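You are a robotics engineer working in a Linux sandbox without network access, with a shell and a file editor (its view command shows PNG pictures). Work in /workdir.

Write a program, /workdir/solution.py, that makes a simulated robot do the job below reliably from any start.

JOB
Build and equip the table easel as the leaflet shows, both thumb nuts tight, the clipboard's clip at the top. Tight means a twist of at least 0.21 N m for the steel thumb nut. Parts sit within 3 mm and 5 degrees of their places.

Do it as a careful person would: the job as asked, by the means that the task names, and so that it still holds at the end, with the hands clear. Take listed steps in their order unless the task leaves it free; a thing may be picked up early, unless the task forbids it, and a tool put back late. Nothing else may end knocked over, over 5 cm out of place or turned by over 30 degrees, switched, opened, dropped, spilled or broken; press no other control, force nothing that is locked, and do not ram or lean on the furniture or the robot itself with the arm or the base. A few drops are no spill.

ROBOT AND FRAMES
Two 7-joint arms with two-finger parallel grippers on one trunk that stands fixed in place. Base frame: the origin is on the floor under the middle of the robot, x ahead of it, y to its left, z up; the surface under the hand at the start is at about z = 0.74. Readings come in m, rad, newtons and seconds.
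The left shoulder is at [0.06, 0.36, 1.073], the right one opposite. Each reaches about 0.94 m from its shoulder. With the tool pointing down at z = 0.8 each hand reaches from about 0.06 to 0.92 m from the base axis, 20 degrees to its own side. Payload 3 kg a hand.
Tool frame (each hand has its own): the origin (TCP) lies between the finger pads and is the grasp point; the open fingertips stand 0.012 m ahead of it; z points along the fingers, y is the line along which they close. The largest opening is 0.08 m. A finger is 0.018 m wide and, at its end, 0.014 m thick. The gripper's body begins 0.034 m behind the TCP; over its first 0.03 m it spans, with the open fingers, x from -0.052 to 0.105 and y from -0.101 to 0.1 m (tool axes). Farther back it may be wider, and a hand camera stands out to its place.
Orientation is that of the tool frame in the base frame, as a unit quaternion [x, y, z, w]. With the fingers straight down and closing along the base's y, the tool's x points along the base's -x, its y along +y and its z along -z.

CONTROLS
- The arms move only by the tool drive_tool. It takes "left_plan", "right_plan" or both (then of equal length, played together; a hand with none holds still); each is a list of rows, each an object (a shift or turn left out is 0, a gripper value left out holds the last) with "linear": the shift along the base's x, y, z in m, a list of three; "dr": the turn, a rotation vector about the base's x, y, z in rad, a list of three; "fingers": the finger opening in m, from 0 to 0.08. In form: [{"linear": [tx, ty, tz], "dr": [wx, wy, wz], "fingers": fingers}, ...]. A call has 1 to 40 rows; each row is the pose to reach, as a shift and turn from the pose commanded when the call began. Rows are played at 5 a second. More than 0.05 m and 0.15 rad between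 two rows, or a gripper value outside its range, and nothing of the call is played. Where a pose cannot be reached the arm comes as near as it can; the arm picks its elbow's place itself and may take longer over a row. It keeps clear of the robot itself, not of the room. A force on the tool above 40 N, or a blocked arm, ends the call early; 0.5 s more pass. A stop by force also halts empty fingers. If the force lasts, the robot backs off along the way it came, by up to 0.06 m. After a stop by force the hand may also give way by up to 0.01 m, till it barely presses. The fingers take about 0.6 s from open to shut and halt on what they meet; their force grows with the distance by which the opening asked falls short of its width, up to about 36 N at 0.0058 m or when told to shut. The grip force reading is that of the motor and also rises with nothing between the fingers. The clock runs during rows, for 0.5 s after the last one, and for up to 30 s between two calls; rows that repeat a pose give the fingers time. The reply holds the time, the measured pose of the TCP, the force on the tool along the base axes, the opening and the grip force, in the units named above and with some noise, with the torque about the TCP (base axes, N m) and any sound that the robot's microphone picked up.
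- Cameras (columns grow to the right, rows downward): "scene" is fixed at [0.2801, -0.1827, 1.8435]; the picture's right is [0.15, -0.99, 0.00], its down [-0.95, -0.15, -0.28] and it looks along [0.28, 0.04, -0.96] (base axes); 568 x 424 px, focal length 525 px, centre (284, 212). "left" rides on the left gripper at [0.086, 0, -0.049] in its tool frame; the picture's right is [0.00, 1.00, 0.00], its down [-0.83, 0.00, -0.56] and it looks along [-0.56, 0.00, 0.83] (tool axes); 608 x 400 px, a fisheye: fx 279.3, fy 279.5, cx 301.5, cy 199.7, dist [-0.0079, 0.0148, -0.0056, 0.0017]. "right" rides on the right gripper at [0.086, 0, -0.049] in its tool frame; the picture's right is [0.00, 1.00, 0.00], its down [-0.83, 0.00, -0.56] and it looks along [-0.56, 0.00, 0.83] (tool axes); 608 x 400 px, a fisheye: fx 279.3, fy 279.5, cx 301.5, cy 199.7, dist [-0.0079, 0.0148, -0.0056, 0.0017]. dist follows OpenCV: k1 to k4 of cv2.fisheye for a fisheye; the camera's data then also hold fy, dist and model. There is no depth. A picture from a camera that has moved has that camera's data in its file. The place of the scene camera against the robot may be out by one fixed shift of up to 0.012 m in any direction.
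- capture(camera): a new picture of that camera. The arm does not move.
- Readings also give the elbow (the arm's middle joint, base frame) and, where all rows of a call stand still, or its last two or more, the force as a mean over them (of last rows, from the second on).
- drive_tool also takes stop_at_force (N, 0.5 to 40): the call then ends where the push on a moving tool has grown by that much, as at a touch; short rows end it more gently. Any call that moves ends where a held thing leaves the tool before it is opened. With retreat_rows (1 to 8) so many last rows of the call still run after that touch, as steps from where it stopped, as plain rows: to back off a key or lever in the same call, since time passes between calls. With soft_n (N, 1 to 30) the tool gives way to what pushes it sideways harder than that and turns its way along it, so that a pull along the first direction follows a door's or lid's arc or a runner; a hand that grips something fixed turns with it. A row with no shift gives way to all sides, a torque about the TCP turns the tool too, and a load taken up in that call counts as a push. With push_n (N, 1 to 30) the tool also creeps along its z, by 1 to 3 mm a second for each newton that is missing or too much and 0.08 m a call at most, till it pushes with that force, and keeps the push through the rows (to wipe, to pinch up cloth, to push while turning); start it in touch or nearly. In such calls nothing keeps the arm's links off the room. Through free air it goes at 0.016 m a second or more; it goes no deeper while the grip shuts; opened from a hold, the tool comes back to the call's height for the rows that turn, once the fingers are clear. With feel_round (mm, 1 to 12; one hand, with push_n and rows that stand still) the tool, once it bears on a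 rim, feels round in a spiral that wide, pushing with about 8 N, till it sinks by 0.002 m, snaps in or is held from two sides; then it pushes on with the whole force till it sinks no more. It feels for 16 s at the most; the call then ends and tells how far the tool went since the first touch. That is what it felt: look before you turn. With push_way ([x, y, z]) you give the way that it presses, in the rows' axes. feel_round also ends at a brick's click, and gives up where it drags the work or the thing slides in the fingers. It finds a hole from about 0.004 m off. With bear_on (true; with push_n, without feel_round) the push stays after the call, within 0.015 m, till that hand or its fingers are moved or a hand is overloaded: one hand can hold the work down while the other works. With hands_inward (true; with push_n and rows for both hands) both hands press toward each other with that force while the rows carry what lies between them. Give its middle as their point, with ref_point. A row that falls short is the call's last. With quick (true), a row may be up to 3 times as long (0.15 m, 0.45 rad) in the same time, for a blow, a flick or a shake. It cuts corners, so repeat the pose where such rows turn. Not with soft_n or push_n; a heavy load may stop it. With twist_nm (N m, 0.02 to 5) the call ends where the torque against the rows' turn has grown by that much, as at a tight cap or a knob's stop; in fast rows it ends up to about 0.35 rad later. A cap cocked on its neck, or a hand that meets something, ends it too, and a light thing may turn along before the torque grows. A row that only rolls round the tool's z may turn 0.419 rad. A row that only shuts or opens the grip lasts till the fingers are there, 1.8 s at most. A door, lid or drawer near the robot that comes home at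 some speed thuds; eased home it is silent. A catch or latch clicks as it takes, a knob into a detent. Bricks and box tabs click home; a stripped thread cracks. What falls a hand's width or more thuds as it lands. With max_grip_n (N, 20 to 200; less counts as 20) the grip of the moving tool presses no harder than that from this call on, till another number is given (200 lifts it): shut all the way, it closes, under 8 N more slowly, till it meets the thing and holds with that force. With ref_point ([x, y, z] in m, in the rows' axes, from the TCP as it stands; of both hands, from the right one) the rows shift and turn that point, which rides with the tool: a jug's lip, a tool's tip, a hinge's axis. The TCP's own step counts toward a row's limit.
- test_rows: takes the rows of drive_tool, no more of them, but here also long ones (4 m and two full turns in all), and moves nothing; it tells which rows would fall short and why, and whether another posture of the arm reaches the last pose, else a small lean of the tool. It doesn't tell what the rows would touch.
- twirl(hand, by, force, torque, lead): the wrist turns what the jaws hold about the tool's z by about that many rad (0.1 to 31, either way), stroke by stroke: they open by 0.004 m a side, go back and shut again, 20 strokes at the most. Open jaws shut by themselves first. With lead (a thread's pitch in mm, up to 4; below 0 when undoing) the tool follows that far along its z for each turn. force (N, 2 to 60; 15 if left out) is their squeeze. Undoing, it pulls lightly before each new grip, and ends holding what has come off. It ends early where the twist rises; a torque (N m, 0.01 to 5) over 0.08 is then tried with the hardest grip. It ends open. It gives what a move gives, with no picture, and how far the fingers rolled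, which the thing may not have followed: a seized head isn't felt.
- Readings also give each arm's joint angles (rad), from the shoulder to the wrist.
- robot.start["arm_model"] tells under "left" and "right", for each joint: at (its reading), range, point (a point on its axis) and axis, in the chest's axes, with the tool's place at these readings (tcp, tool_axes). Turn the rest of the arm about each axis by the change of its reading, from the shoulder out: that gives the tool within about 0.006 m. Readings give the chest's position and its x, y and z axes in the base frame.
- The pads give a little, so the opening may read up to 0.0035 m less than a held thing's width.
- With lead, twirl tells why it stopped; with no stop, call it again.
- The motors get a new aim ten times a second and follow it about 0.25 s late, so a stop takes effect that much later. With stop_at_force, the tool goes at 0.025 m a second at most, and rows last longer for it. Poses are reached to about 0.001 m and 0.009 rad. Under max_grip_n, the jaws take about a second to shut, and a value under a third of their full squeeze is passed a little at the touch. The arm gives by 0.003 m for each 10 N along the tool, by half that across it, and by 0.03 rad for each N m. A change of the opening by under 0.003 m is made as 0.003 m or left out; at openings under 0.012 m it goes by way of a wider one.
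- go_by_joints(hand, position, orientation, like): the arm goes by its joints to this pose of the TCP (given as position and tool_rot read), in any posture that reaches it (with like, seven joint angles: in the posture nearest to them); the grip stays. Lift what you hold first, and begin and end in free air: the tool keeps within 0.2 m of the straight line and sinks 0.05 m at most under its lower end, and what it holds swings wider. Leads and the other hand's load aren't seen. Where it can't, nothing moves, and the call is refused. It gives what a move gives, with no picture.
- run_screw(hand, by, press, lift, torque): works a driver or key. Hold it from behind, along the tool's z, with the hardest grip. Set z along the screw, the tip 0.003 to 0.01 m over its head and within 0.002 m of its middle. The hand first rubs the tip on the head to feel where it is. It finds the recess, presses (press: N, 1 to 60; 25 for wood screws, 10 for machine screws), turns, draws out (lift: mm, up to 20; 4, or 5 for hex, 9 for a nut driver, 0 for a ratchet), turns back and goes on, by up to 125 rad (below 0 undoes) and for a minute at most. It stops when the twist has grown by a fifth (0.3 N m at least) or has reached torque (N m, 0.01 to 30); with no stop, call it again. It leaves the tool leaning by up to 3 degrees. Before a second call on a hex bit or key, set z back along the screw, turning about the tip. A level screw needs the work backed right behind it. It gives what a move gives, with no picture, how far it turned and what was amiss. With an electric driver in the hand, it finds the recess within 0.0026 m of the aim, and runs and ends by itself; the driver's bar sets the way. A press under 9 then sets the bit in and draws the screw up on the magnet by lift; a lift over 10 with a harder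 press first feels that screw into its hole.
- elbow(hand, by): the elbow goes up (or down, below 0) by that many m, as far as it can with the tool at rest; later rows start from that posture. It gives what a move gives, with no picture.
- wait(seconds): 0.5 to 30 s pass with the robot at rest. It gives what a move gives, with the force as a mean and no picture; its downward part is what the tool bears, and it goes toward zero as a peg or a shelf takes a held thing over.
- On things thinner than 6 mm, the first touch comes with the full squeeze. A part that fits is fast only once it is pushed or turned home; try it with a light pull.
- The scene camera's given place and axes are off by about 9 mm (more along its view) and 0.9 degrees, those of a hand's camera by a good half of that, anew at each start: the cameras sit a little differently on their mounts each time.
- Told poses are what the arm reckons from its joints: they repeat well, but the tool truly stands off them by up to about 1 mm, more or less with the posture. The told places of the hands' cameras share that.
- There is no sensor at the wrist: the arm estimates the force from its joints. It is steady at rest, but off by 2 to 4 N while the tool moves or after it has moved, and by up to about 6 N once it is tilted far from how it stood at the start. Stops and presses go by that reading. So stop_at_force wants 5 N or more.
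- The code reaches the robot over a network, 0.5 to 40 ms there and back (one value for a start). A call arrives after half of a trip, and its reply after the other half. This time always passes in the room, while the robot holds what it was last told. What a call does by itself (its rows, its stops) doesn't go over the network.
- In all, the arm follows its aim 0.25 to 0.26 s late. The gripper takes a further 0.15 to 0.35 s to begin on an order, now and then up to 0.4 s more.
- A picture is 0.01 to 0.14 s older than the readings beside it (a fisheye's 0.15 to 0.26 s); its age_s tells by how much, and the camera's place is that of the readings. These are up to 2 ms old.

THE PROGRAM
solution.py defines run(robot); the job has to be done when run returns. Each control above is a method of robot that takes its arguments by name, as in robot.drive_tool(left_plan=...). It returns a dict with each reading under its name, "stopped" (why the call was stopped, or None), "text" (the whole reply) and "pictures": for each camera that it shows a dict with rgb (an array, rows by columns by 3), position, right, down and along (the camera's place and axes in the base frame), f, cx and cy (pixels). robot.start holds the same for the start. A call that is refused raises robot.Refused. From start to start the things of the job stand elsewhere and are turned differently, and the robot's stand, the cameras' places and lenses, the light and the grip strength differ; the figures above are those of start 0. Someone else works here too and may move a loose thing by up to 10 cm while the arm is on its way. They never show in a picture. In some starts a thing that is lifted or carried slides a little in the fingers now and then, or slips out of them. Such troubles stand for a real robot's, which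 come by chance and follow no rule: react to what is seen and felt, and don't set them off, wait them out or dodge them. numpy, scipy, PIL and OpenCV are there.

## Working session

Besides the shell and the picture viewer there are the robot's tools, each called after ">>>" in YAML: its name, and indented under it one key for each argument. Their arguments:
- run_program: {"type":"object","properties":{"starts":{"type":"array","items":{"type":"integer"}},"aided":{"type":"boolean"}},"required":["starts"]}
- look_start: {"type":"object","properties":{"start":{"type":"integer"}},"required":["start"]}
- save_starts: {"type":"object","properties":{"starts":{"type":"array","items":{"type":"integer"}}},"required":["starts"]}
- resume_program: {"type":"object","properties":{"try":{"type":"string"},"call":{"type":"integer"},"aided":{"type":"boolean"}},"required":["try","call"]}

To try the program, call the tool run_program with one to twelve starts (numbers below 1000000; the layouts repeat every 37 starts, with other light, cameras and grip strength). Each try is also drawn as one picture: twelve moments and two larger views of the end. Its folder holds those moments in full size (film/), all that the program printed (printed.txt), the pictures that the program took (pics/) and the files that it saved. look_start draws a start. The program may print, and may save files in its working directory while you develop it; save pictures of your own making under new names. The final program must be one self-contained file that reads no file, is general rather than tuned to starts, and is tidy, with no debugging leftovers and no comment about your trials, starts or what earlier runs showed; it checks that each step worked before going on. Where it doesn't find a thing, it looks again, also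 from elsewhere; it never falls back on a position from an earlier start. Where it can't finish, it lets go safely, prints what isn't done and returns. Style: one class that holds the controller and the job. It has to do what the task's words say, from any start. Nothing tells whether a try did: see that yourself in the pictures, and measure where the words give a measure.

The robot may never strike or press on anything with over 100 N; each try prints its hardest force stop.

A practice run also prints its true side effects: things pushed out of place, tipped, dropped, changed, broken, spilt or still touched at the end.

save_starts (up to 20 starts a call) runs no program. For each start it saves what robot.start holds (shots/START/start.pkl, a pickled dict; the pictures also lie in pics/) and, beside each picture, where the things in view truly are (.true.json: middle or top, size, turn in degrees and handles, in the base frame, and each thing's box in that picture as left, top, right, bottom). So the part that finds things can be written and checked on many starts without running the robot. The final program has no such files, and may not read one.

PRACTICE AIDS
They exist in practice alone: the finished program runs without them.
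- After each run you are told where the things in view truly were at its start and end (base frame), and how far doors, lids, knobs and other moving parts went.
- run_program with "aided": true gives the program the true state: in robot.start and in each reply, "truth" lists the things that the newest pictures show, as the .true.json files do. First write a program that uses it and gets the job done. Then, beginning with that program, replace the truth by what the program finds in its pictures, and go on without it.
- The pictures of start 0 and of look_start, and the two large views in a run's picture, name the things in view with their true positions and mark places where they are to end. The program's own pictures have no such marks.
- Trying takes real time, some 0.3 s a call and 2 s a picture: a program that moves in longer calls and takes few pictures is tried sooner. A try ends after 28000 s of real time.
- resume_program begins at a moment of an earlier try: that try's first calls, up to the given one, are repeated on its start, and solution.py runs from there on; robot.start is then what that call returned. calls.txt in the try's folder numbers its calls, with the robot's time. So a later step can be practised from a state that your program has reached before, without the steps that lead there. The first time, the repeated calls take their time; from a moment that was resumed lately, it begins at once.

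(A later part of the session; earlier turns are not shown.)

View /workdir/v/m1.png

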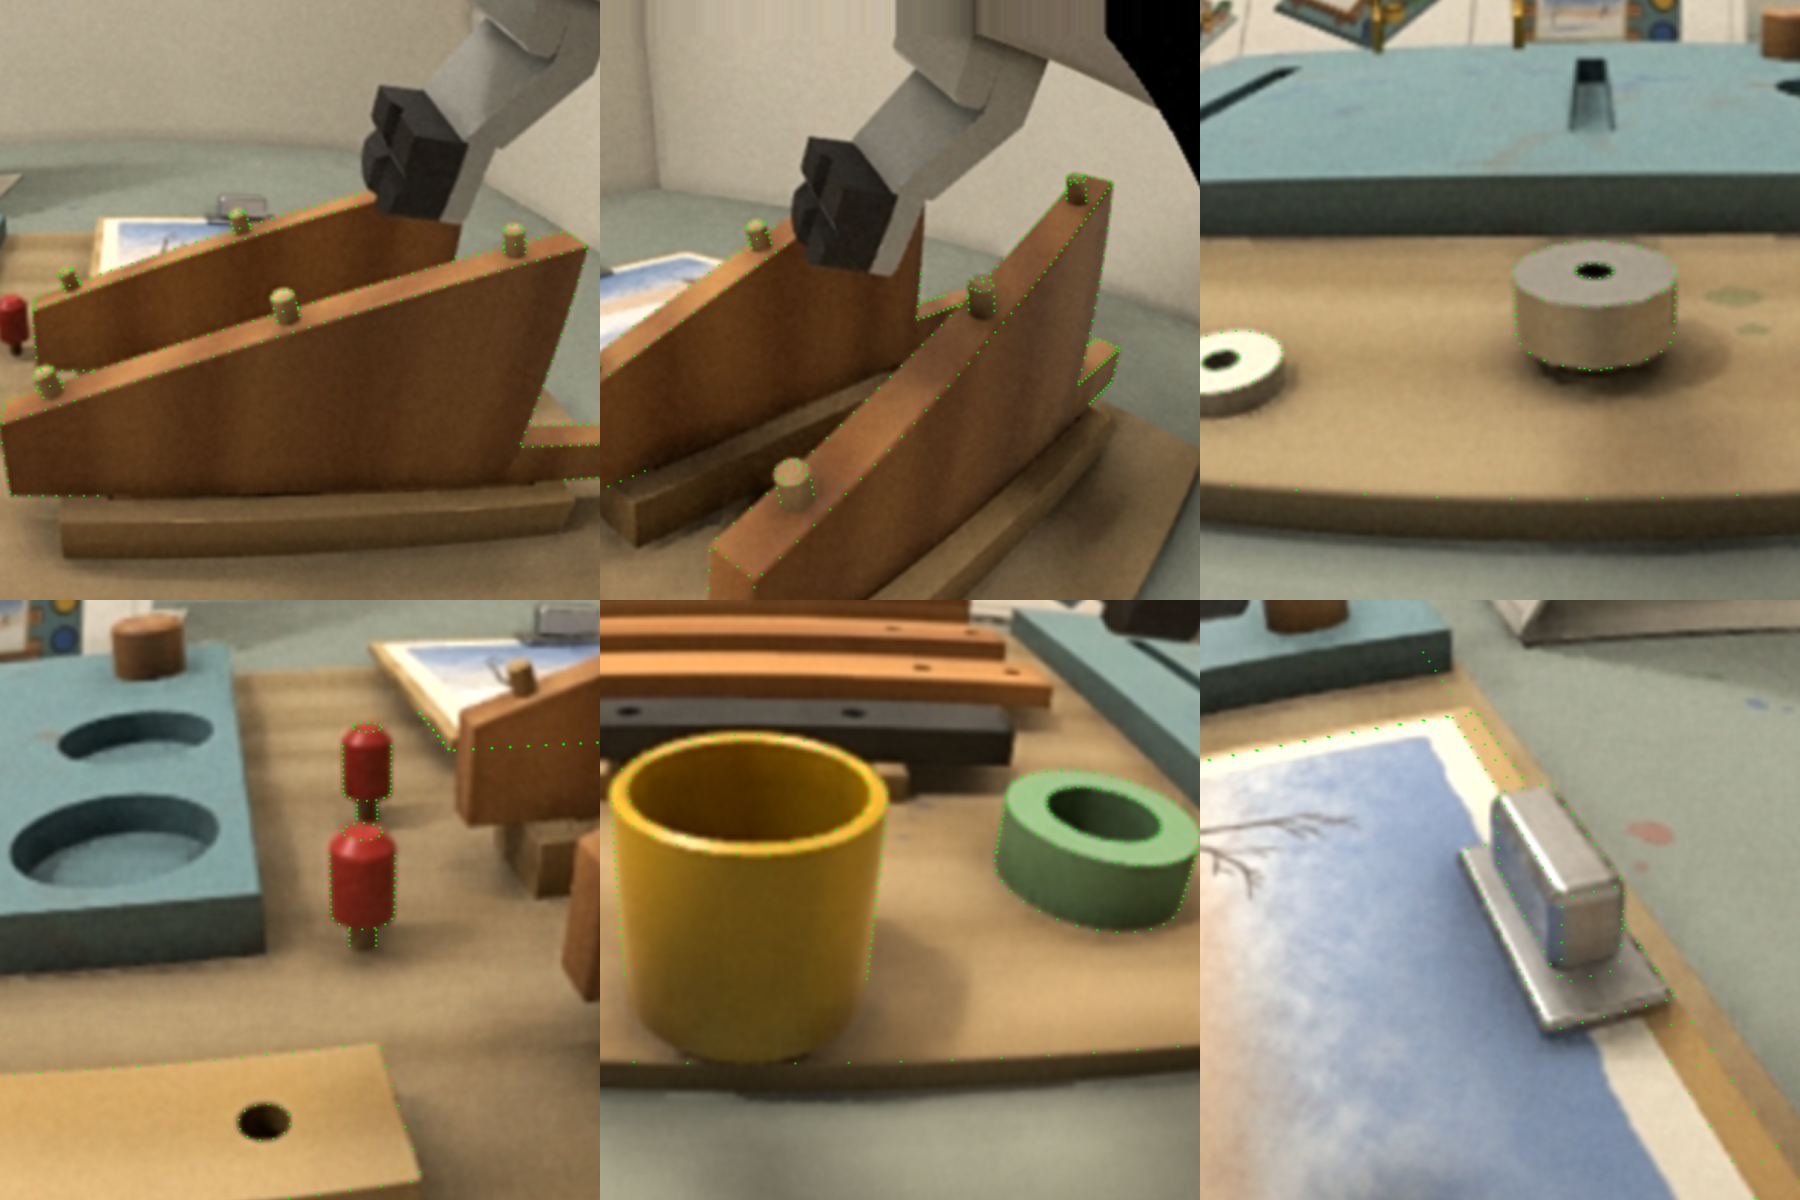

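```bash
cd /workdir; ls; ls runs; wc -l src/*.py *.py; cat src/a_geom.py
```

```text
ba.py
base.py
cam.py
corr0.pkl
corr1.pkl
dev.py
hv.py
m_plate.py
m_things.py
metro.py
metro2.py
orth.py
pics
runs
shots
solution.py
src
start0
t.py
tab.py
tab2.py
v
vt.py
003_start0
004_start0
005_start1
006_start1
007_start0
008_start0
  201 src/a_geom.py
    6 src/b_parts.py
  140 src/c_vision.py
   36 ba.py
   30 base.py
   40 cam.py
   16 dev.py
    8 hv.py
   20 m_plate.py
   42 m_things.py
   14 metro.py
   30 metro2.py
   21 orth.py
   66 solution.py
   42 t.py
   14 tab.py
   18 tab2.py
   14 vt.py
  758 total
"""Builds and equips the table easel of the leaflet.

Parts are located by fitting their edge models to the hand cameras' pictures.  Before each
joint the held part and its seat are measured in the same picture, then the part is lowered
under a force limit and the result is checked.  Lengths are in metres, poses are 4 x 4 matrices.
"""
from types import SimpleNamespace as Record

import cv2
import numpy as np
from numpy.linalg import inv, norm
from scipy.spatial import ConvexHull
from scipy.spatial.transform import Rotation

MM = 0.001
DEG = np.pi / 180
UP = np.array([0.0, 0.0, 1.0])


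# ---------------------------------------------------------------- poses

def pose(position=(0, 0, 0), rotation=None):
    T = np.eye(4)
    T[:3, 3] = position
    if rotation is not None:
        T[:3, :3] = rotation
    return T


def shift(x=0.0, y=0.0, z=0.0):
    return pose((x, y, z))


def turn(x=0.0, y=0.0, z=0.0):
    """The pose that turns by a rotation vector."""
    return pose(rotation=Rotation.from_rotvec((x, y, z)).as_matrix())


def twist(six):
    return shift(*six[:3]) @ turn(*six[3:])


def untwist(T):
    return np.r_[T[:3, 3], Rotation.from_matrix(T[:3, :3]).as_rotvec()]


def apply(T, points):
    return np.asarray(points) @ T[:3, :3].T + T[:3, 3]


def about(point, T):
    """The motion T, carried out about a point."""
    return pose(point) @ T @ pose(-np.asarray(point))


def unit(v):
    return v / (norm(v, axis=-1, keepdims=True) + 1e-12)


def yaw_of(T):
    return np.arctan2(T[1, 0], T[0, 0])


def angle_between(a, b):
    return np.arctan2(norm(np.cross(a, b)), np.dot(a, b))


def align(a, b):
    """The shortest turn that takes the direction a to b."""
    return turn(*unit(np.cross(a, b)) * angle_between(a, b))


def levelled(T):
    return pose(T[:3, 3]) @ turn(z=yaw_of(T))


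def wrap(angle):
    return (angle + np.pi) % (2 * np.pi) - np.pi


# ---------------------------------------------------------------- shapes

def hull(corners):
    """A convex solid: its corners, and its faces as rows (outward normal, offset)."""
    corners = np.asarray(corners, float)
    faces = np.unique(ConvexHull(corners).equations.round(7), axis=0)
    middle = (corners.min(0) + corners.max(0)) / 2
    return Record(corners=corners, faces=faces, middle=middle, radius=norm(corners - middle, axis=1).max())


def box(xs, ys, zs):
    """A box from its limits in millimetres."""
    return hull([(x * MM, y * MM, z * MM) for x in xs for y in ys for z in zs])


def ring_points(radius, z, count, centre=(0, 0)):
    a = (np.arange(count) + 0.5) * 2 * np.pi / count
    return np.c_[centre[0] + radius * np.cos(a), centre[1] + radius * np.sin(a), np.full(count, z)] * MM


def cylinder(radius, zs, centre=(0, 0)):
    return hull(np.vstack([ring_points(radius, z, 16, centre) for z in zs]))


def moved(T, solids):
    out = []
    for s in solids:
        normals = s.faces[:, :3] @ T[:3, :3].T
        faces = np.c_[normals, s.faces[:, 3] - normals @ T[:3, 3]]
        out.append(Record(corners=apply(T, s.corners), faces=faces, middle=apply(T, s.middle), radius=s.radius))
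    return out


def line(a, b, pitch=4.0, dark=(0, 0, 0)):
    """Samples of a straight edge given in millimetres: rows (point, tangent, way to its darker side)."""
    a, b = np.array(a, float), np.array(b, float)
    count = max(2, int(round(norm(b - a) / pitch)))
    margin = min(0.25, 1.5 / norm(b - a))
    points = a + np.linspace(margin, 1 - margin, count)[:, None] * (b - a)
    return np.c_[points * MM, np.tile(unit(b - a), (count, 1)), np.tile(dark, (count, 1))]


def outline(corners, pitch=4.0, hole=False):
    """Samples of a closed polygon; a hole is darker inside."""
    corners = np.array(corners, float)
    rows = []
    for a, b in zip(corners, np.roll(corners, -1, 0)):
        rows.append(line(a, b, pitch, unit(corners.mean(0) - (a + b) / 2) * hole))
    return np.vstack(rows)


def rectangle(xs, ys, z, pitch=4.0, hole=False):
    return outline([(xs[0], ys[0], z), (xs[1], ys[0], z), (xs[1], ys[1], z), (xs[0], ys[1], z)], pitch, hole)


def box_edges(xs, ys, zs, pitch=4.0):
    uprights = [line((x, y, zs[0]), (x, y, zs[1]), pitch) for x in xs for y in ys]
    return np.vstack([rectangle(xs, ys, z, pitch) for z in zs] + uprights)


def circle(radius, z, count, centre=(0, 0), dark=0):
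    """Samples of a level circle; dark is 1 where it is darker inside, -1 where outside."""
    outward = ring_points(1 / MM, 0, count)
    return np.c_[ring_points(radius, z, count, centre), np.cross(UP, outward), -dark * outward]


def moved_edges(T, edges):
    return np.c_[apply(T, edges[:, :3]), edges[:, 3:6] @ T[:3, :3].T, edges[:, 6:] @ T[:3, :3].T]


def shape(solids, edges, rods=()):
    """A model: convex solids, edge samples and rods (frame, radius, z from, z to), seen by their flanks."""
    return Record(solids=list(solids), edges=np.vstack(edges), rods=list(rods))


def joined(*placed):
    """One model from pairs of pose and model."""
    return shape([s for T, m in placed for s in moved(T, m.solids)],
                 [moved_edges(T, m.edges) for T, m in placed],
                 [(T @ rod[0], *rod[1:]) for T, m in placed for rod in m.rods])


def flanks(rod, eye):
    """The two outlines of a rod as seen from a point."""
    frame, radius, z0, z1 = rod
    x, y, _ = apply(inv(frame), eye) / MM
    spread = np.arccos(min(1.0, radius / (np.hypot(x, y) + 1e-9)))
    rows = []
    for a in np.arctan2(y, x) + np.array([-spread, spread]):
        foot = radius * np.cos(a), radius * np.sin(a)
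        rows.append(line((*foot, z0), (*foot, z1), 2.0))
    return moved_edges(frame, np.vstack(rows))


def hidden(eye, points, solids, grow):
    """Which points the solids, grown by a margin, hide from the eye."""
    out = np.zeros(len(points), bool)
    rays = points - eye
    for s in solids:
        along = np.clip(rays @ (s.middle - eye) / np.sum(rays * rays, 1), 0, 1)
        near = np.flatnonzero(~out & (norm(eye + along[:, None] * rays - s.middle, axis=1) < s.radius + 3 * MM))
        if len(near):
            rate = rays[near] @ s.faces[:, :3].T
            rate[np.abs(rate) < 1e-12] = 1e-12
            t = (grow - s.faces[:, 3] - s.faces[:, :3] @ eye) / rate
            enter = np.where(rate < 0, t, 0).max(1)
            leave = np.where(rate > 0, t, 1).min(1)
            out[near] = np.maximum(enter, 0) < np.minimum(leave, 1)
    return out


def clearance(points, solids, limit=0.03):
    """The least distance from the points to the solids (below zero inside one), up to a limit."""
    least = limit
    for s in solids:
        near = points[np.sum((points - s.middle) ** 2, 1) < (s.radius + max(least, 0)) ** 2]
        if len(near):
            least = min(least, (near @ s.faces[:, :3].T + s.faces[:, 3]).max(1).min())
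    return least
```

```bash
cd /workdir; cat src/b_parts.py src/c_vision.py dev.py base.py
```

```text
FISHEYE_RADIUS = 305
PIXEL_NOISE = 0.5
def finger_solids(opening):
    tip = [(x, y, z) for x in (-9, 9) for y in (0, 14) for z in (-6.5, 12.3)]
    shank = [(x, y, -5) for x in (-9, 9) for y in (6, 14)] + [(x, y, z) for x in (-10.5, 10.5) for y in (12, 26.5) for z in (-24, -35)]
    return [hull((np.array(c) * MM + (0, opening / 2, 0)) * (1, side, 1)) for c in (tip, shank) for side in (1, -1)]
# ---------------------------------------------------------------- pictures

def make_view(picture):
    """A picture with its camera; T is the camera's pose as told."""
    u, _, v = np.linalg.svd(np.array([picture["right"], picture["down"], picture["along"]], float).T)
    image = cv2.GaussianBlur(np.asarray(picture["rgb"], np.float32), (0, 0), 0.6)
    return Record(image=image, T=pose(picture["position"], u @ v), dist=picture.get("dist"),
                  f=np.array([picture["f"], picture.get("fy", picture["f"])]),
                  c=np.array([picture["cx"], picture["cy"]]), blinds=[])


def project(view, points):
    d = (np.asarray(points) - view.T[:3, 3]) @ view.T[:3, :3]
    if view.dist is None:
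        return d[..., :2] / np.maximum(d[..., 2:], 1e-6) * view.f + view.c
    r = np.hypot(d[..., 0], d[..., 1]) + 1e-12
    theta = np.arctan2(r, d[..., 2])
    bent = theta * np.polyval([*view.dist[::-1], 1], np.minimum(theta, 1.5) ** 2)
    return d[..., :2] * (bent / r)[..., None] * view.f + view.c


def rays(view, pixels):
    m = (np.asarray(pixels, float) - view.c) / view.f
    if view.dist is None:
        d = np.concatenate([m, np.ones_like(m[..., :1])], -1)
    else:
        bent = theta = norm(m, axis=-1) + 1e-12
        for _ in range(5):
            theta = bent / np.polyval([*view.dist[::-1], 1], theta ** 2)
        d = np.concatenate([m * (np.sin(theta) / bent)[..., None], np.cos(theta)[..., None]], -1)
    return unit(d @ view.T[:3, :3].T)


def at_height(view, pixels, z):
    d = rays(view, pixels)
    return view.T[:3, 3] + d * ((z - view.T[2, 3]) / np.minimum(d[..., 2], -1e-6))[..., None]


def in_frame(view, pixels, margin=4):
    height, width = view.image.shape[:2]
    ok = np.all((pixels >= margin) & (pixels <= np.array([width, height]) - 1 - margin), -1)
    if view.dist is not None:
        ok &= norm(pixels - view.c, axis=-1) < FISHEYE_RADIUS - margin
    return ok


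def sample(image, pixels):
    """The image's values at sub-pixel places."""
    flat = np.asarray(pixels, np.float32).reshape(-1, 2)
    padded = np.zeros((-(-len(flat) // 512) * 512 or 512, 2), np.float32)
    padded[:len(flat)] = flat
    values = cv2.remap(image, padded.reshape(-1, 512, 2), None, cv2.INTER_LINEAR)
    return values.reshape(-1, *image.shape[2:])[:len(flat)].reshape(*np.shape(pixels)[:-1], *image.shape[2:])


def visible_edges(view, model, T, others=(), margin=4):
    """The model's edge samples that the view shows, in the view's frame of reference."""
    eye = view.T[:3, 3]
    local_eye = apply(inv(T), eye)
    edges = np.vstack([model.edges] + [flanks(rod, local_eye) for rod in model.rods])
    edges = edges[in_frame(view, project(view, apply(T, edges[:, :3])), margin)]
    edges = moved_edges(T, edges[~hidden(local_eye, edges[:, :3], model.solids, -0.15 * MM)])
    edges = edges[~hidden(eye, edges[:, :3], view.blinds, 1.0 * MM)]
    return edges[~hidden(eye, edges[:, :3], others, 0.8 * MM)]


def edge_normals(view, edges):
    """Pixels of edge samples, the unit normals there and the sign of the expected step in brightness."""
    pixels = project(view, edges[:, :3])
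    along = unit(project(view, edges[:, :3] + 1e-5 * edges[:, 3:6]) - pixels)
    normals = along[:, ::-1] * (1, -1)
    darker = np.sum((project(view, edges[:, :3] + 1e-5 * edges[:, 6:]) - pixels) * normals, 1)
    return pixels, normals, -np.sign(darker.round(9))


def contrast(before, after, sign):
    """The size of a step between two colours (nil against the expected sign), and the level to weigh it by."""
    step = after - before
    grey = step.mean(-1)
    size = np.sqrt(grey ** 2 + 2 * np.sum((step - grey[..., None]) ** 2, -1))
    return size * (grey * sign >= 0), 0.5 * (after + before).mean(-1) + 40


def measure_edges(view, edges, reach):
    """Finds each edge sample within some pixels along its normal.

    Gives the points, how a shift of each moves it along that normal, the offsets found and weights.
    """
    pixels, normals, sign = edge_normals(view, edges)
    steps = np.arange(-np.ceil(reach) - 1.5, np.ceil(reach) + 1.6, 0.5)
    spots = pixels[:, None] + steps[:, None] * normals[:, None]
    sideways = (normals[:, ::-1] * (1, -1))[:, None]
    profile = sum(sample(view.image, spots + k * sideways) for k in (-1, 0, 1)) / 3
    size, level = contrast(profile[:, :-4], profile[:, 4:], sign[:, None])
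    a, b, c = size[:, :-2], size[:, 1:-1], size[:, 2:]
    strength = b / level[:, 1:-1] * ((b >= a) & (b > c))
    where = steps[3:-3]
    best = np.argmax(np.sqrt(strength) * np.exp(-0.5 * (where / reach) ** 2), 1)
    a, b, c, strength = (v[np.arange(len(best)), best] for v in (a, b, c, strength))
    offsets = where[best] + np.clip(0.25 * (c - a) / np.maximum(2 * b - a - c, 1e-9), -0.5, 0.5)
    weights = np.clip((strength - 0.025) / 0.1, 0, 1)
    points = edges[:, :3]
    slopes = np.stack([np.sum((project(view, points + 1e-6 * axis) - pixels) * normals, 1) for axis in np.eye(3)], 1)
    return points, slopes / 1e-6, offsets, weights


def jacobian(points, slopes, T):
    """How the edge offsets change with a twist in the frame T."""
    return np.c_[slopes @ T[:3, :3], np.cross(points - T[:3, 3], slopes) @ T[:3, :3]]


def solve(J, offsets, weights, error, spread, scale):
    """A robust least-squares step, with a prior that the sum of error and step be within the spread."""
    step = np.zeros(len(spread))
    for k in range(6):
        w = weights / (1 + ((offsets - J @ step) / (scale * max(1, 3 - k))) ** 2) / PIXEL_NOISE ** 2
        H = (J * spread).T @ (J * spread * w[:, None]) + np.eye(len(spread))
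        step = spread * np.linalg.solve(H, (J * spread).T @ (w * offsets) - error / spread)
    return step, np.sqrt(np.diag(inv(H))) * spread


def fit(views, model, T, spread, others=(), reaches=(5, 3, 2, 1.5), prior=None):
    """Refines a pose on the model's edges.  The spread is the prior's, in mm and degrees about the model's axes."""
    prior = T if prior is None else prior
    spread = np.maximum(np.array(spread, float), 1e-4) * ([MM] * 3 + [DEG] * 3)
    result = Record(T=T, support=0.0, count=0, doubt=spread)
    for reach in reaches:
        shown = [(view, visible_edges(view, model, T, others)) for view in views]
        found = [measure_edges(view, edges, reach) for view, edges in shown if len(edges)]
        if not found:
            return result
        points, slopes, offsets, weights = (np.concatenate(column) for column in zip(*found))
        J = jacobian(points, slopes, T)
        step, doubt = solve(J, offsets, weights, untwist(inv(prior) @ T), spread, max(0.4, reach / 4))
        T = T @ twist(step)
        agree = (np.abs(offsets - J @ step) < 0.8) * np.minimum(1, 3 * weights)
        result = Record(T=T, support=agree.mean(), count=agree.sum(), doubt=doubt)
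    return result


import pickle, glob, os
for _f in ['a_geom','b_parts','c_vision']:
    if os.path.exists(f'/workdir/src/{_f}.py'): exec(compile(open(f'/workdir/src/{_f}.py').read(),_f,'exec'))
def draw(view,items,scale=2,flip=True,crop=None,gain=1.2):
    im=cv2.resize(np.clip(view.image[...,::-1]*gain,0,255).astype(np.uint8),None,fx=scale,fy=scale,interpolation=cv2.INTER_CUBIC)
    for edges,col in items:
        for u in project(view,edges[:,:3]):
            cv2.circle(im,tuple(int(round(((x+0.5)*scale-0.5)*16)) for x in u),12,col,-1,cv2.LINE_AA,4)
    if crop is not None:
        u=project(view,crop[0]); r=crop[1]; im=cv2.getRectSubPix(im,(int(2*r*scale),int(2*r*scale)),(float(u[0]*scale),float(u[1]*scale)))
    return np.ascontiguousarray(im[::-1,::-1]) if flip else im
def tile(ims,cols,out='/workdir/v/m1.png'):
    ims=list(ims); H=max(i.shape[0] for i in ims); W=max(i.shape[1] for i in ims)
    ims=[cv2.copyMakeBorder(i,0,H-i.shape[0],0,W-i.shape[1],0) for i in ims]
    while len(ims)%cols: ims.append(ims[0]*0)
    cv2.imwrite(out,np.vstack([np.hstack(ims[i:i+cols]) for i in range(0,len(ims),cols)]))
import numpy as np, cv2, pickle, time
from scipy.spatial.transform import Rotation as Rot
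DOWN = np.diag([-1.0, 1.0, -1.0])
def rz(a): return Rot.from_rotvec([0,0,a]).as_matrix()
def ry(a): return Rot.from_rotvec([0,a,0]).as_matrix()
def rx(a): return Rot.from_rotvec([a,0,0]).as_matrix()
D=np.radians
class B:
    def __init__(s, robot):
        s.r=robot; s.last=robot.start; s.n=0
        s.p={h:np.array(robot.start[h+'_position']) for h in ('left','right')}
        s.R={h:Rot.from_quat(robot.start[h+'_tool_rot']).as_matrix() for h in ('left','right')}
    def go(s,h,p=None,R=None,f=None,step=0.04,ang=0.13,hold=0,**kw):
        p=s.p[h] if p is None else np.array(p,float); R=s.R[h] if R is None else R
        d=p-s.p[h]; w=Rot.from_matrix(R@s.R[h].T).as_rotvec()
        n=int(max(1,np.ceil(np.linalg.norm(d)/step),np.ceil(np.linalg.norm(w)/ang)))
        rows=[dict(linear=list(d*(i+1)/n),dr=list(w*(i+1)/n)) for i in range(n)]
        rows+= [dict(rows[-1]) for _ in range(hold)]
        if f is not None: rows[0]['fingers']=f
        r=s.r.drive_tool(**{h+'_plan':rows},**kw); s.last=r
        s.p[h]=p; s.R[h]=R
        if r['stopped']:
            print('STOP',r['stopped']); s.sync(h)
        return r
    def sync(s,h):
        s.p[h]=np.array(s.last[h+'_position']); s.R[h]=Rot.from_quat(s.last[h+'_tool_rot']).as_matrix()
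    def snap(s,h,name):
        r=s.r.capture(camera=h)
        pickle.dump(r,open(name+'.pkl','wb'))
        return r
```

View /workdir/start0/pics/000_scene.png

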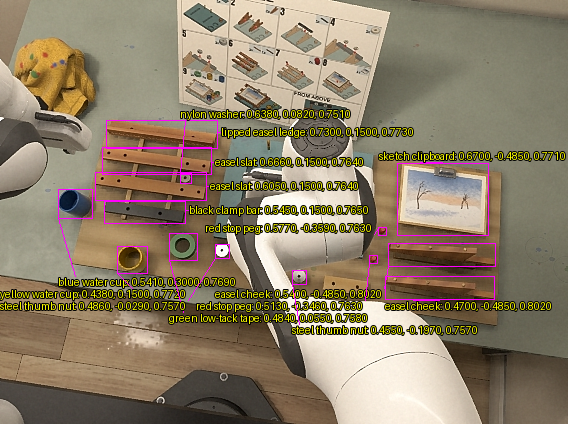

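```bash
cd /workdir; cat metro.py metro2.py m_plate.py m_things.py vt.py tab.py; ls shots/0 shots/0/pics; cat shots/0/pics/*scene.true.json | head -c 2500
```

```text
from dev import *
# told camera pose in the tool frame
def mount_from(pic,p,q): return inv(pose(p,Rotation.from_quat(q).as_matrix()))@make_view(pic).T
ms=[]
for i in range(37):
    d=pickle.load(open(f'shots/{i}/start.pkl','rb'))
    for h in ('left','right'): ms.append(mount_from(d['pictures'][h],d[h+'_position'],d[h+'_tool_rot']))
M=np.mean(ms,0); 
u,_,v=np.linalg.svd(M[:3,:3]); M[:3,:3]=u@v
MOUNT=M
if __name__=='__main__': print(M.round(5), np.std(ms,0).round(5), np.degrees(np.arctan2(-M[0,2],M[2,2])))
def getview(f,corr,opening=0.08):
    v=make_view(list(pickle.load(open(f,'rb'))['pictures'].values())[0]); v.told=v.T.copy(); v.tool=v.T@inv(MOUNT); v.T=v.T@twist(corr)
    v.blinds=moved(v.tool,finger_solids(opening)+[box((-20,20),(-100,100),(-100,-34))]); return v
from metro import *
np.set_printoptions(suppress=True,precision=2,linewidth=200)
def alledges(m,eye): return np.vstack([m.edges]+[flanks(r,eye) for r in m.rods])
def bundle(views,fn,P,sd,reaches=(6,4,3,2,1.5,1.5),mount_sd=(3,0.5),view_sd=(0.4,0.04),extra=lambda P:[]):
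    names=list(P); hands=sorted(set(v.hand for v in views)); n=len(names); N=n+6*len(hands)+6*len(views)
    x=np.zeros(N); x0=np.array([P[k] for k in names],float)
    spread=np.r_[[sd.get(k,2.0) for k in names],np.tile([mount_sd[0]*MM]*3+[mount_sd[1]*DEG]*3,len(hands)),np.tile([view_sd[0]*MM]*3+[view_sd[1]*DEG]*3,len(views))]
    base=[v.T.copy() for v in views]
    for reach in reaches:
        Pm=lambda d: fn(Record(**dict(zip(names,x0+x[:n]+d))))
        m=Pm(0); ms=[Pm(np.eye(n)[k]*1e-4) for k in range(n)]
        Js=[];O=[];W=[]
        for i,v in enumerate(views):
            a=n+6*hands.index(v.hand); b=n+6*len(hands)+6*i
            v.T=base[i]@twist(x[a:a+6])@twist(x[b:b+6]); eye=v.T[:3,3]
            e=alledges(m,eye); ok=in_frame(v,project(v,e[:,:3]))&~hidden(eye,e[:,:3],m.solids,-0.15*MM)&~hidden(eye,e[:,:3],v.blinds,2*MM)&(norm(e[:,:3]-eye,axis=1)<0.3)
            v.e=e[ok]
            if not ok.any(): continue
            p,s,o,w=measure_edges(v,e[ok],reach); J=np.zeros((len(p),N))
            for k in range(n):
                e2=alledges(ms[k],eye)
                if len(e2)==len(e): J[:,k]=np.sum((e2[ok,:3]-p)*s,1)/1e-4
            J[:,a:a+6]=J[:,b:b+6]=-jacobian(p,s,v.T); Js.append(J);O.append(o);W.append(w); v.o=o; v.w=w
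        J=np.vstack(Js);O=np.concatenate(O);W=np.concatenate(W)
        st,db=solve(J,O,W,x,spread,max(0.4,reach/4)); x+=st
    print('median resid',np.median(abs(O[W>0.5])))
    print(', '.join(f'{k}={x0[i]+x[i]:.2f}({db[i]:.2f})' for i,k in enumerate(names)))
    for j,h in enumerate(hands): print(h,x[n+6*j:n+6*j+3]*1000,x[n+6*j+3:n+6*j+6]/DEG)
    print('view err',np.abs(x[n+6*len(hands):].reshape(-1,6)).mean(0)*[1000,1000,1000,57,57,57])
    return x[n:n+6*len(hands)].reshape(-1,6),dict(zip(names,x0+x[:n]))
from metro2 import *
C=pickle.load(open("corr1.pkl","rb"))
def V(n):
    h='left' if n>=22 else 'right'; v=getview(f'runs/004_start0/{h}{n:02d}.pkl',C[h]); v.hand=h; return v
def plate(p):
    E=[rectangle((p.x0,p.x1),(p.y0,p.y1),0,6.1)]
    for y in (-p.sy,p.sy): E.append(rectangle((-p.sl/2,p.sl/2),(y-p.sw/2,y+p.sw/2),0,4.1,True))
    E+=[circle(p.rr,0,36,(p.r1x,p.ry),1),circle(p.rr,0,36,(p.r2x,p.ry),1),circle(p.pr,p.ph,24,(p.px,p.py))]
    rods=[(shift(p.stx*MM,s*p.sty*MM),p.str,0.1,41.1) for s in (-1,1)]+[(shift(p.px*MM,p.py*MM),p.pr2,0.1,17)]
    m=shape([box((p.x0,p.x1),(p.y0,p.y1),(-16,0)),cylinder(p.pr,(0,p.ph),(p.px,p.py))],E,rods)
    pl=(shift(p.X*MM,p.Y*MM,p.Z*MM),m)
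    def bar(L,W,H,holes,r): return shape([box((-W/2,W/2),(-L/2,L/2),(-H,0))],[rectangle((-W/2,W/2),(-L/2,L/2),0,6.1)]+[circle(rr,0,12,(0,s*y),1) for y,rr in zip(holes,r) for s in (-1,1)])
    s=bar(p.SL,p.SW,10,(p.h1,p.h2),(p.hr1,p.hr2)); b=bar(p.BL,p.BW,12,(p.bh,),(p.br,))
    LE=shape([box((-16,16),(-120,120),(-10,0)),box((p.l0,p.l1),(-120,120),(0,p.lh))],[line((16,-120,0),(16,120,0),6.1),rectangle((p.l0,p.l1),(-120,120),p.lh,6.1)]+[circle(p.lr,0,12,(p.lhx,s*70),1) for s in (-1,1)])
    return joined(pl,(shift(p.s1*MM,.15,.769),s),(shift(p.s2*MM,.15,.769),s),(shift(.545,.15,.771),b),(shift(.73,.15,.769),LE))
P=dict(X=625.5,Y=-125,Z=765,x0=-111.5,x1=124.5,y0=-198,y1=122,sy=70,sl=141,sw=13,rr=26,r1x=-77.5,r2x=-2.5,ry=-164,pr=15.5,pr2=16,ph=20,px=80.5,py=-164,stx=104,sty=35,str=3,SL=240.3,SW=28,h1=70,h2=107.5,hr1=3.6,hr2=3.5,BL=170,BW=24,bh=35,br=4,s1=605,s2=666,l0=-16,l1=-8,lh=18,lr=3.6,lhx=0)
vs=[V(n) for n in [0,1,2,3,4,5,6,7,8,9,12,22,23,24,25,26,27,28,29,30,31,32]]
dm,P=bundle(vs,plate,P,dict(Z=0.2),reaches=(10,8,6,4,3,2,1.5,1.5))
C2={h:untwist(twist(C[h])@twist(dm[i])) for i,h in enumerate(['left','right'])}; pickle.dump(C2,open('corr1.pkl','wb'))
tile([draw(vs[i],[(vs[i].e,(0,255,0))],1.4) for i in (1,6,14,18)],2)
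from metro2 import *
C=pickle.load(open('corr1.pkl','rb'))
def V(run,n,h='right'):
    v=getview(f'runs/{run:03d}_start0/{h}{n:02d}.pkl',C[h]); v.hand=h; return v
def cheek(p):
    # x along the cheek to its rear, origin at the middle of the tenon, z=0 at the shoulder
    s=np.tan(20*DEG); top=lambda x:p.h0+(x+98)*s
    prof=[(p.xf,0),(p.xf,top(p.xf)),(p.xr,top(p.xr)),(p.xr,p.th),(p.xt,p.th),(p.xt,0)]
    E=[]
    for y in (-p.w,p.w):
        for a,b in zip(prof,prof[1:]): E.append(line((a[0],y,a[1]),(b[0],y,b[1]),4.1))
        E.append(line((p.xf,y,0),(-72,y,0),4.1)); E.append(line((p.xt,y,0),(85,y,0),4.1))
    for a in prof: E.append(line((a[0],-p.w,a[1]),(a[0],p.w,a[1]),3.1))
    S=[hull(np.array([(x,y,z) for x,z in prof[:3]+[(p.xr,0)] for y in (-p.w,p.w)])*MM),box((p.xr,p.xt),(-p.w,p.w),(0,p.th))]
    rods=[]
    for x in (p.d1,p.d2,p.d3):
        F=shift(x*MM,0,top(x)*MM)@turn(y=-20*DEG); rods.append((F,p.dr,-0.5,6.1)); E.append(moved_edges(F,circle(p.dt,p.dh,8)))
    return shape(S,E,rods)
def world(p):
    c=cheek(p)
    tenon=shape([],[line((s*p.tl,y,0),(s*p.tl,y,-1.5),1) for s in (-1,1) for y in (-6,6)][:1])
    return joined(*[(shift(x*MM,y*MM,p.Z*MM)@turn(z=-90*DEG),c) for x,y in ((p.X1,p.Y1),(p.X2,p.Y2))])
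P=dict(X1=470,X2=540,Y1=-473,Y2=-473,Z=765,h0=25.5,xf=-98,xr=59,xt=122,th=15,w=6,d1=-81,d2=-24,d3=35,dr=3,dt=2,dh=7.5,tl=70)
vs=[V(4,n) for n in (12,13,14,15,16,17,18,19,20,21)]+[V(7,n) for n in (3,4,5,6,7,8,12,13,15)]
dm,P=bundle(vs,world,P,dict(Y1=0.1),reaches=(6,4,3,2,2,1.5,1.5),mount_sd=(0.2,0.02))
ims=[draw(vs[i],[(vs[i].e,(0,255,0))],3,crop=([.5,-.46,.81],135)) for i in (3,15)]
def things(p):
    nut=shape([cylinder(p.nr,(p.nb,p.nh))],[circle(p.nr,p.nh,24),circle(p.nr,p.nb,24),circle(p.nhole,p.nh,12,dark=1),circle(p.nboss,0,16)],[(np.eye(4),p.nr,6,15.1)])
    wa=shape([cylinder(p.wr,(0,p.wh))],[circle(p.wr,p.wh,24),circle(p.whole,p.wh,12,dark=1)])
    peg=shape([cylinder(p.pr,(p.pb,p.pc)),cylinder(p.pt,(p.pc,p.ph))],[circle(p.pt,p.ph,12),circle(p.pr,p.pb,16)],[(np.eye(4),p.pr,9,24.1),(np.eye(4),p.pin,-1,6.1)])
    cup=shape([cylinder(p.cr,(0,p.ch))],[circle(p.cr,p.ch,32),circle(p.ci,p.ch,32),circle(p.cb,0,32)],[(np.eye(4),p.cr,5,44.1)])
    tape=shape([cylinder(p.tr,(0,p.th))],[circle(p.tr,p.th,32),circle(p.ti,p.th,32),circle(p.tr,0,32)],[(np.eye(4),p.tr,0,18.1)])
    cb=shape([box((-70,70),(-95,95),(0,p.bh)),box((p.hx0,p.hx1),(-p.hy,p.hy),(p.kh,p.hh)),box((p.kx0,p.kx1),(-p.ky,p.ky),(0,p.kh))],[rectangle((-p.bx,p.bx),(-p.by,p.by),p.bh,6.1),rectangle((-p.bx,p.bx),(-p.by,p.by),0,6.1),rectangle((p.qx0,p.qx1),(-p.qy,p.qy),p.bh+0.2,6.1),rectangle((p.kx0,p.kx1),(-p.ky,p.ky),p.kh,3.1),box_edges((p.hx0,p.hx1),(-p.hy,p.hy),(p.kh,p.hh),3.1)])
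    blk=shape([box((p.ax0,p.ax1),(p.ay0,p.ay1),(0,p.ah))],[rectangle((p.ax0,p.ax1),(p.ay0,p.ay1),p.ah,4.1)]+[circle(p.ar,p.ah,12,(450,y),1) for y in (p.ah1,p.ah2)])
    mat=shape([],[rectangle((p.mx0,p.mx1),(p.my0,p.my1),0,10.1)])
    z=p.Z*MM
    return joined((shift(p.nx*MM,p.ny*MM,z),nut),(shift(p.wx*MM,p.wy*MM,z),wa),(shift(p.p1x*MM,p.p1y*MM,z),peg),(shift(p.p2x*MM,p.p2y*MM,z),peg),(shift(p.cx*MM,p.cy*MM,z),cup),(shift(p.tx*MM,p.ty*MM,z),tape),(shift(p.BX*MM,p.BY*MM,z+.01),cb),(shift(z=z),blk),(shift(z=z),mat))
P=dict(Z=749,nx=455,ny=-197,nr=13.8,nb=5,nh=16,nhole=3,nboss=8,wx=442,wy=-133,wr=11,wh=5,whole=3.4,p1x=577,p1y=-359,p2x=513,p2y=-346,pr=7,pb=8,pc=26,pt=5,ph=28,pin=3,cx=438,cy=150,cr=25,ci=22,ch=46,cb=24,tx=484,ty=55,tr=27,ti=16,th=19,BX=670,BY=-485,bh=5,bx=70,by=95,qx0=-65,qx1=64,qy=90,kx0=50,kx1=70,ky=24,kh=8,hx0=55,hx1=65,hy=16,hh=24,ax0=435,ax1=465,ay0=-340,ay1=-250,ah=14,ar=3.6,ah1=-270,ah2=-320,mx0=410,mx1=745,my0=-600,my1=285)
vs=[V(4,n) for n in (0,1,10,11,12,13,15,16,19,20,21)]+[V(7,n) for n in (0,1,2,3,4,5,8,9,14)]+[V(7,n,'left') for n in (16,17,18,19,20)]+[V(8,n) for n in (5,6,7,8)]+[V(4,n,'left') for n in (23,24,26,27,31)]
dm,P=bundle(vs,things,P,dict(Z=0.1,mx0=9,mx1=9,my0=9,my1=9),reaches=(10,8,6,4,3,2,2,1.5,1.5),mount_sd=(0.2,0.02))
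ims+=[draw(vs[i],[(vs[i].e,(0,255,0))],4,crop=(c,101)) for i,c in ((12,[.455,-.18,.76]),(14,[.5,-.33,.77]),(20,[.44,.12,.77]),(26,[.72,-.485,.77]))]
tile([cv2.resize(i,(600,600),interpolation=cv2.INTER_AREA) for i in ims],3)
import cv2, numpy as np, pickle, glob, os
def load(f):
    r=pickle.load(open(f,'rb')); return list(r['pictures'].values())[0]
def sheet(files,out,cols=3,flip=True,scale=1):
    ims=[]
    for f in files:
        im=(load(f)['rgb'][...,::-1] if f.endswith('pkl') else cv2.imread(f))
        if flip: im=im[::-1,::-1]
        im=np.ascontiguousarray(im)
        if scale!=1: im=cv2.resize(im,None,fx=scale,fy=scale,interpolation=cv2.INTER_CUBIC if scale>1 else cv2.INTER_AREA)
        cv2.putText(im,os.path.basename(f)[:-4],(3,im.shape[0]-5),0,0.5,(0,255,255),1)
        ims.append(im)
    while len(ims)%cols: ims.append(ims[0]*0)
    cv2.imwrite(out,np.vstack([np.hstack(ims[i:i+cols]) for i in range(0,len(ims),cols)]))
import json, pickle, numpy as np
def truth(i):
    out={}
    for c in ['scene','left','right']:
        for t in json.load(open(f'shots/{i}/pics/000_{c}.true.json'))['things']:
            out[(t['name'],tuple(t['centre']))]=t
    return list(out.values())
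if __name__=='__main__':
  for i in range(37):
    T=truth(i)
    d=pickle.load(open(f'shots/{i}/start.pkl','rb'))
    def g(n): return [t for t in T if n in t['name']]
    cb=g('clipboard')[0]; le=g('ledge')[0]; bar=g('clamp')[0]
    print(i,len(T),'clip',cb['centre'],cb['yaw'],'ledge',le['centre'],le['yaw'],'bar',bar['centre'],bar['yaw'],'cheeks',[(t['centre'][:2],t['yaw']) for t in g('cheek')], 'L',np.round(d['left_position'],2),'R',np.round(d['right_position'],2))
shots/0:
pics
start.pkl

shots/0/pics:
000_left.json
000_left.png
000_left.true.json
000_right.json
000_right.png
000_right.true.json
000_scene.json
000_scene.png
000_scene.true.json
{"time_s": 0.0, "things": [{"name": "black clamp bar", "centre": [0.545, 0.15, 0.765], "size": [0.17, 0.024, 0.012], "yaw": -90.0, "tilt": 0, "foot_top_z": [0.759, 0.771], "box": [104, 201, 185, 223]}, {"name": "lipped easel ledge", "centre": [0.73, 0.15, 0.773], "size": [0.24, 0.032, 0.028], "yaw": -90.0, "tilt": 0, "foot_top_z": [0.759, 0.787], "box": [106, 120, 217, 148]}, {"name": "easel cheek", "centre": [0.54, -0.485, 0.802], "size": [0.012, 0.22, 0.095], "yaw": -180.0, "tilt": 0, "foot_top_z": [0.754, 0.849], "box": [388, 243, 495, 266]}, {"name": "easel slat", "centre": [0.605, 0.15, 0.764], "size": [0.24, 0.028, 0.01], "yaw": -90.0, "tilt": 0, "foot_top_z": [0.759, 0.769], "box": [95, 172, 206, 200]}, {"name": "red stop peg", "centre": [0.577, -0.359, 0.763], "size": [0.014, 0.014, 0.028], "yaw": -8.0, "tilt": 0, "foot_top_z": [0.749, 0.777], "box": [378, 227, 386, 235]}, {"name": "nylon washer", "centre": [0.638, 0.082, 0.751], "size": [0.022, 0.022, 0.005], "yaw": -162.0, "tilt": 0, "foot_top_z": [0.749, 0.754], "box": [180, 173, 191, 183]}, {"name": "blue water cup", "centre": [0.541, 0.3, 0.769], "size": [0.05, 0.05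, 0.046], "yaw": 157.0, "tilt": 16, "foot_top_z": [0.737, 0.8], "box": [58, 189, 92, 218]}, {"name": "easel cheek", "centre": [0.47, -0.485, 0.802], "size": [0.012, 0.22, 0.095], "yaw": -180.0, "tilt": 0, "foot_top_z": [0.754, 0.849], "box": [385, 276, 494, 299]}, {"name": "easel slat", "centre": [0.666, 0.15, 0.764], "size": [0.24, 0.028, 0.01], "yaw": -90.0, "tilt": 0, "foot_top_z": [0.759, 0.769], "box": [102, 147, 211, 174]}, {"name": "red stop peg", "centre": [0.513, -0.346, 0.763], "size": [0.014, 0.014, 0.028], "yaw": 17.0, "tilt": 0, "foot_top_z": [0.749, 0.777], "box": [369, 255, 377, 263]}, {"name": "nylon washer", "centre": [0.442, -0.133, 0.751], "size": [0.022, 0.022, 0.005], "yaw": -75.0, "tilt": 0, "foot_top_z": [0.749, 0.754]}, {"name": "yellow water cup", "centre": [0.438, 0.15, 0.772], "size": [0.05, 0.05, 0.046], "yaw": 104.0, "tilt": 0, "foot_top_z": [0.749, 0.795], "box": [117, 246, 147, 273]}, {"name": "green low-tack tape", "centre": [0.484, 0.055, 0.758], "size": [0.054, 0.054, 0.019], "yaw": -114.0, "tilt": 0, "foot_top_z": [0.749, 0.768], "box": [169, 233, 197, 260]}, {"name": "sketch clipboard", "centre": [0.67, -0.485, 0.771], "size": [0.19, 0.14, 0.024], "yaw": -90.0, "tilt": 0, "foot_top_z": [0.759, 0.783], "box": [397, 163, 488, 235]}, {"name": "steel thumb nut", "centre": [0.486, -0.029, 0.757], "size
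```

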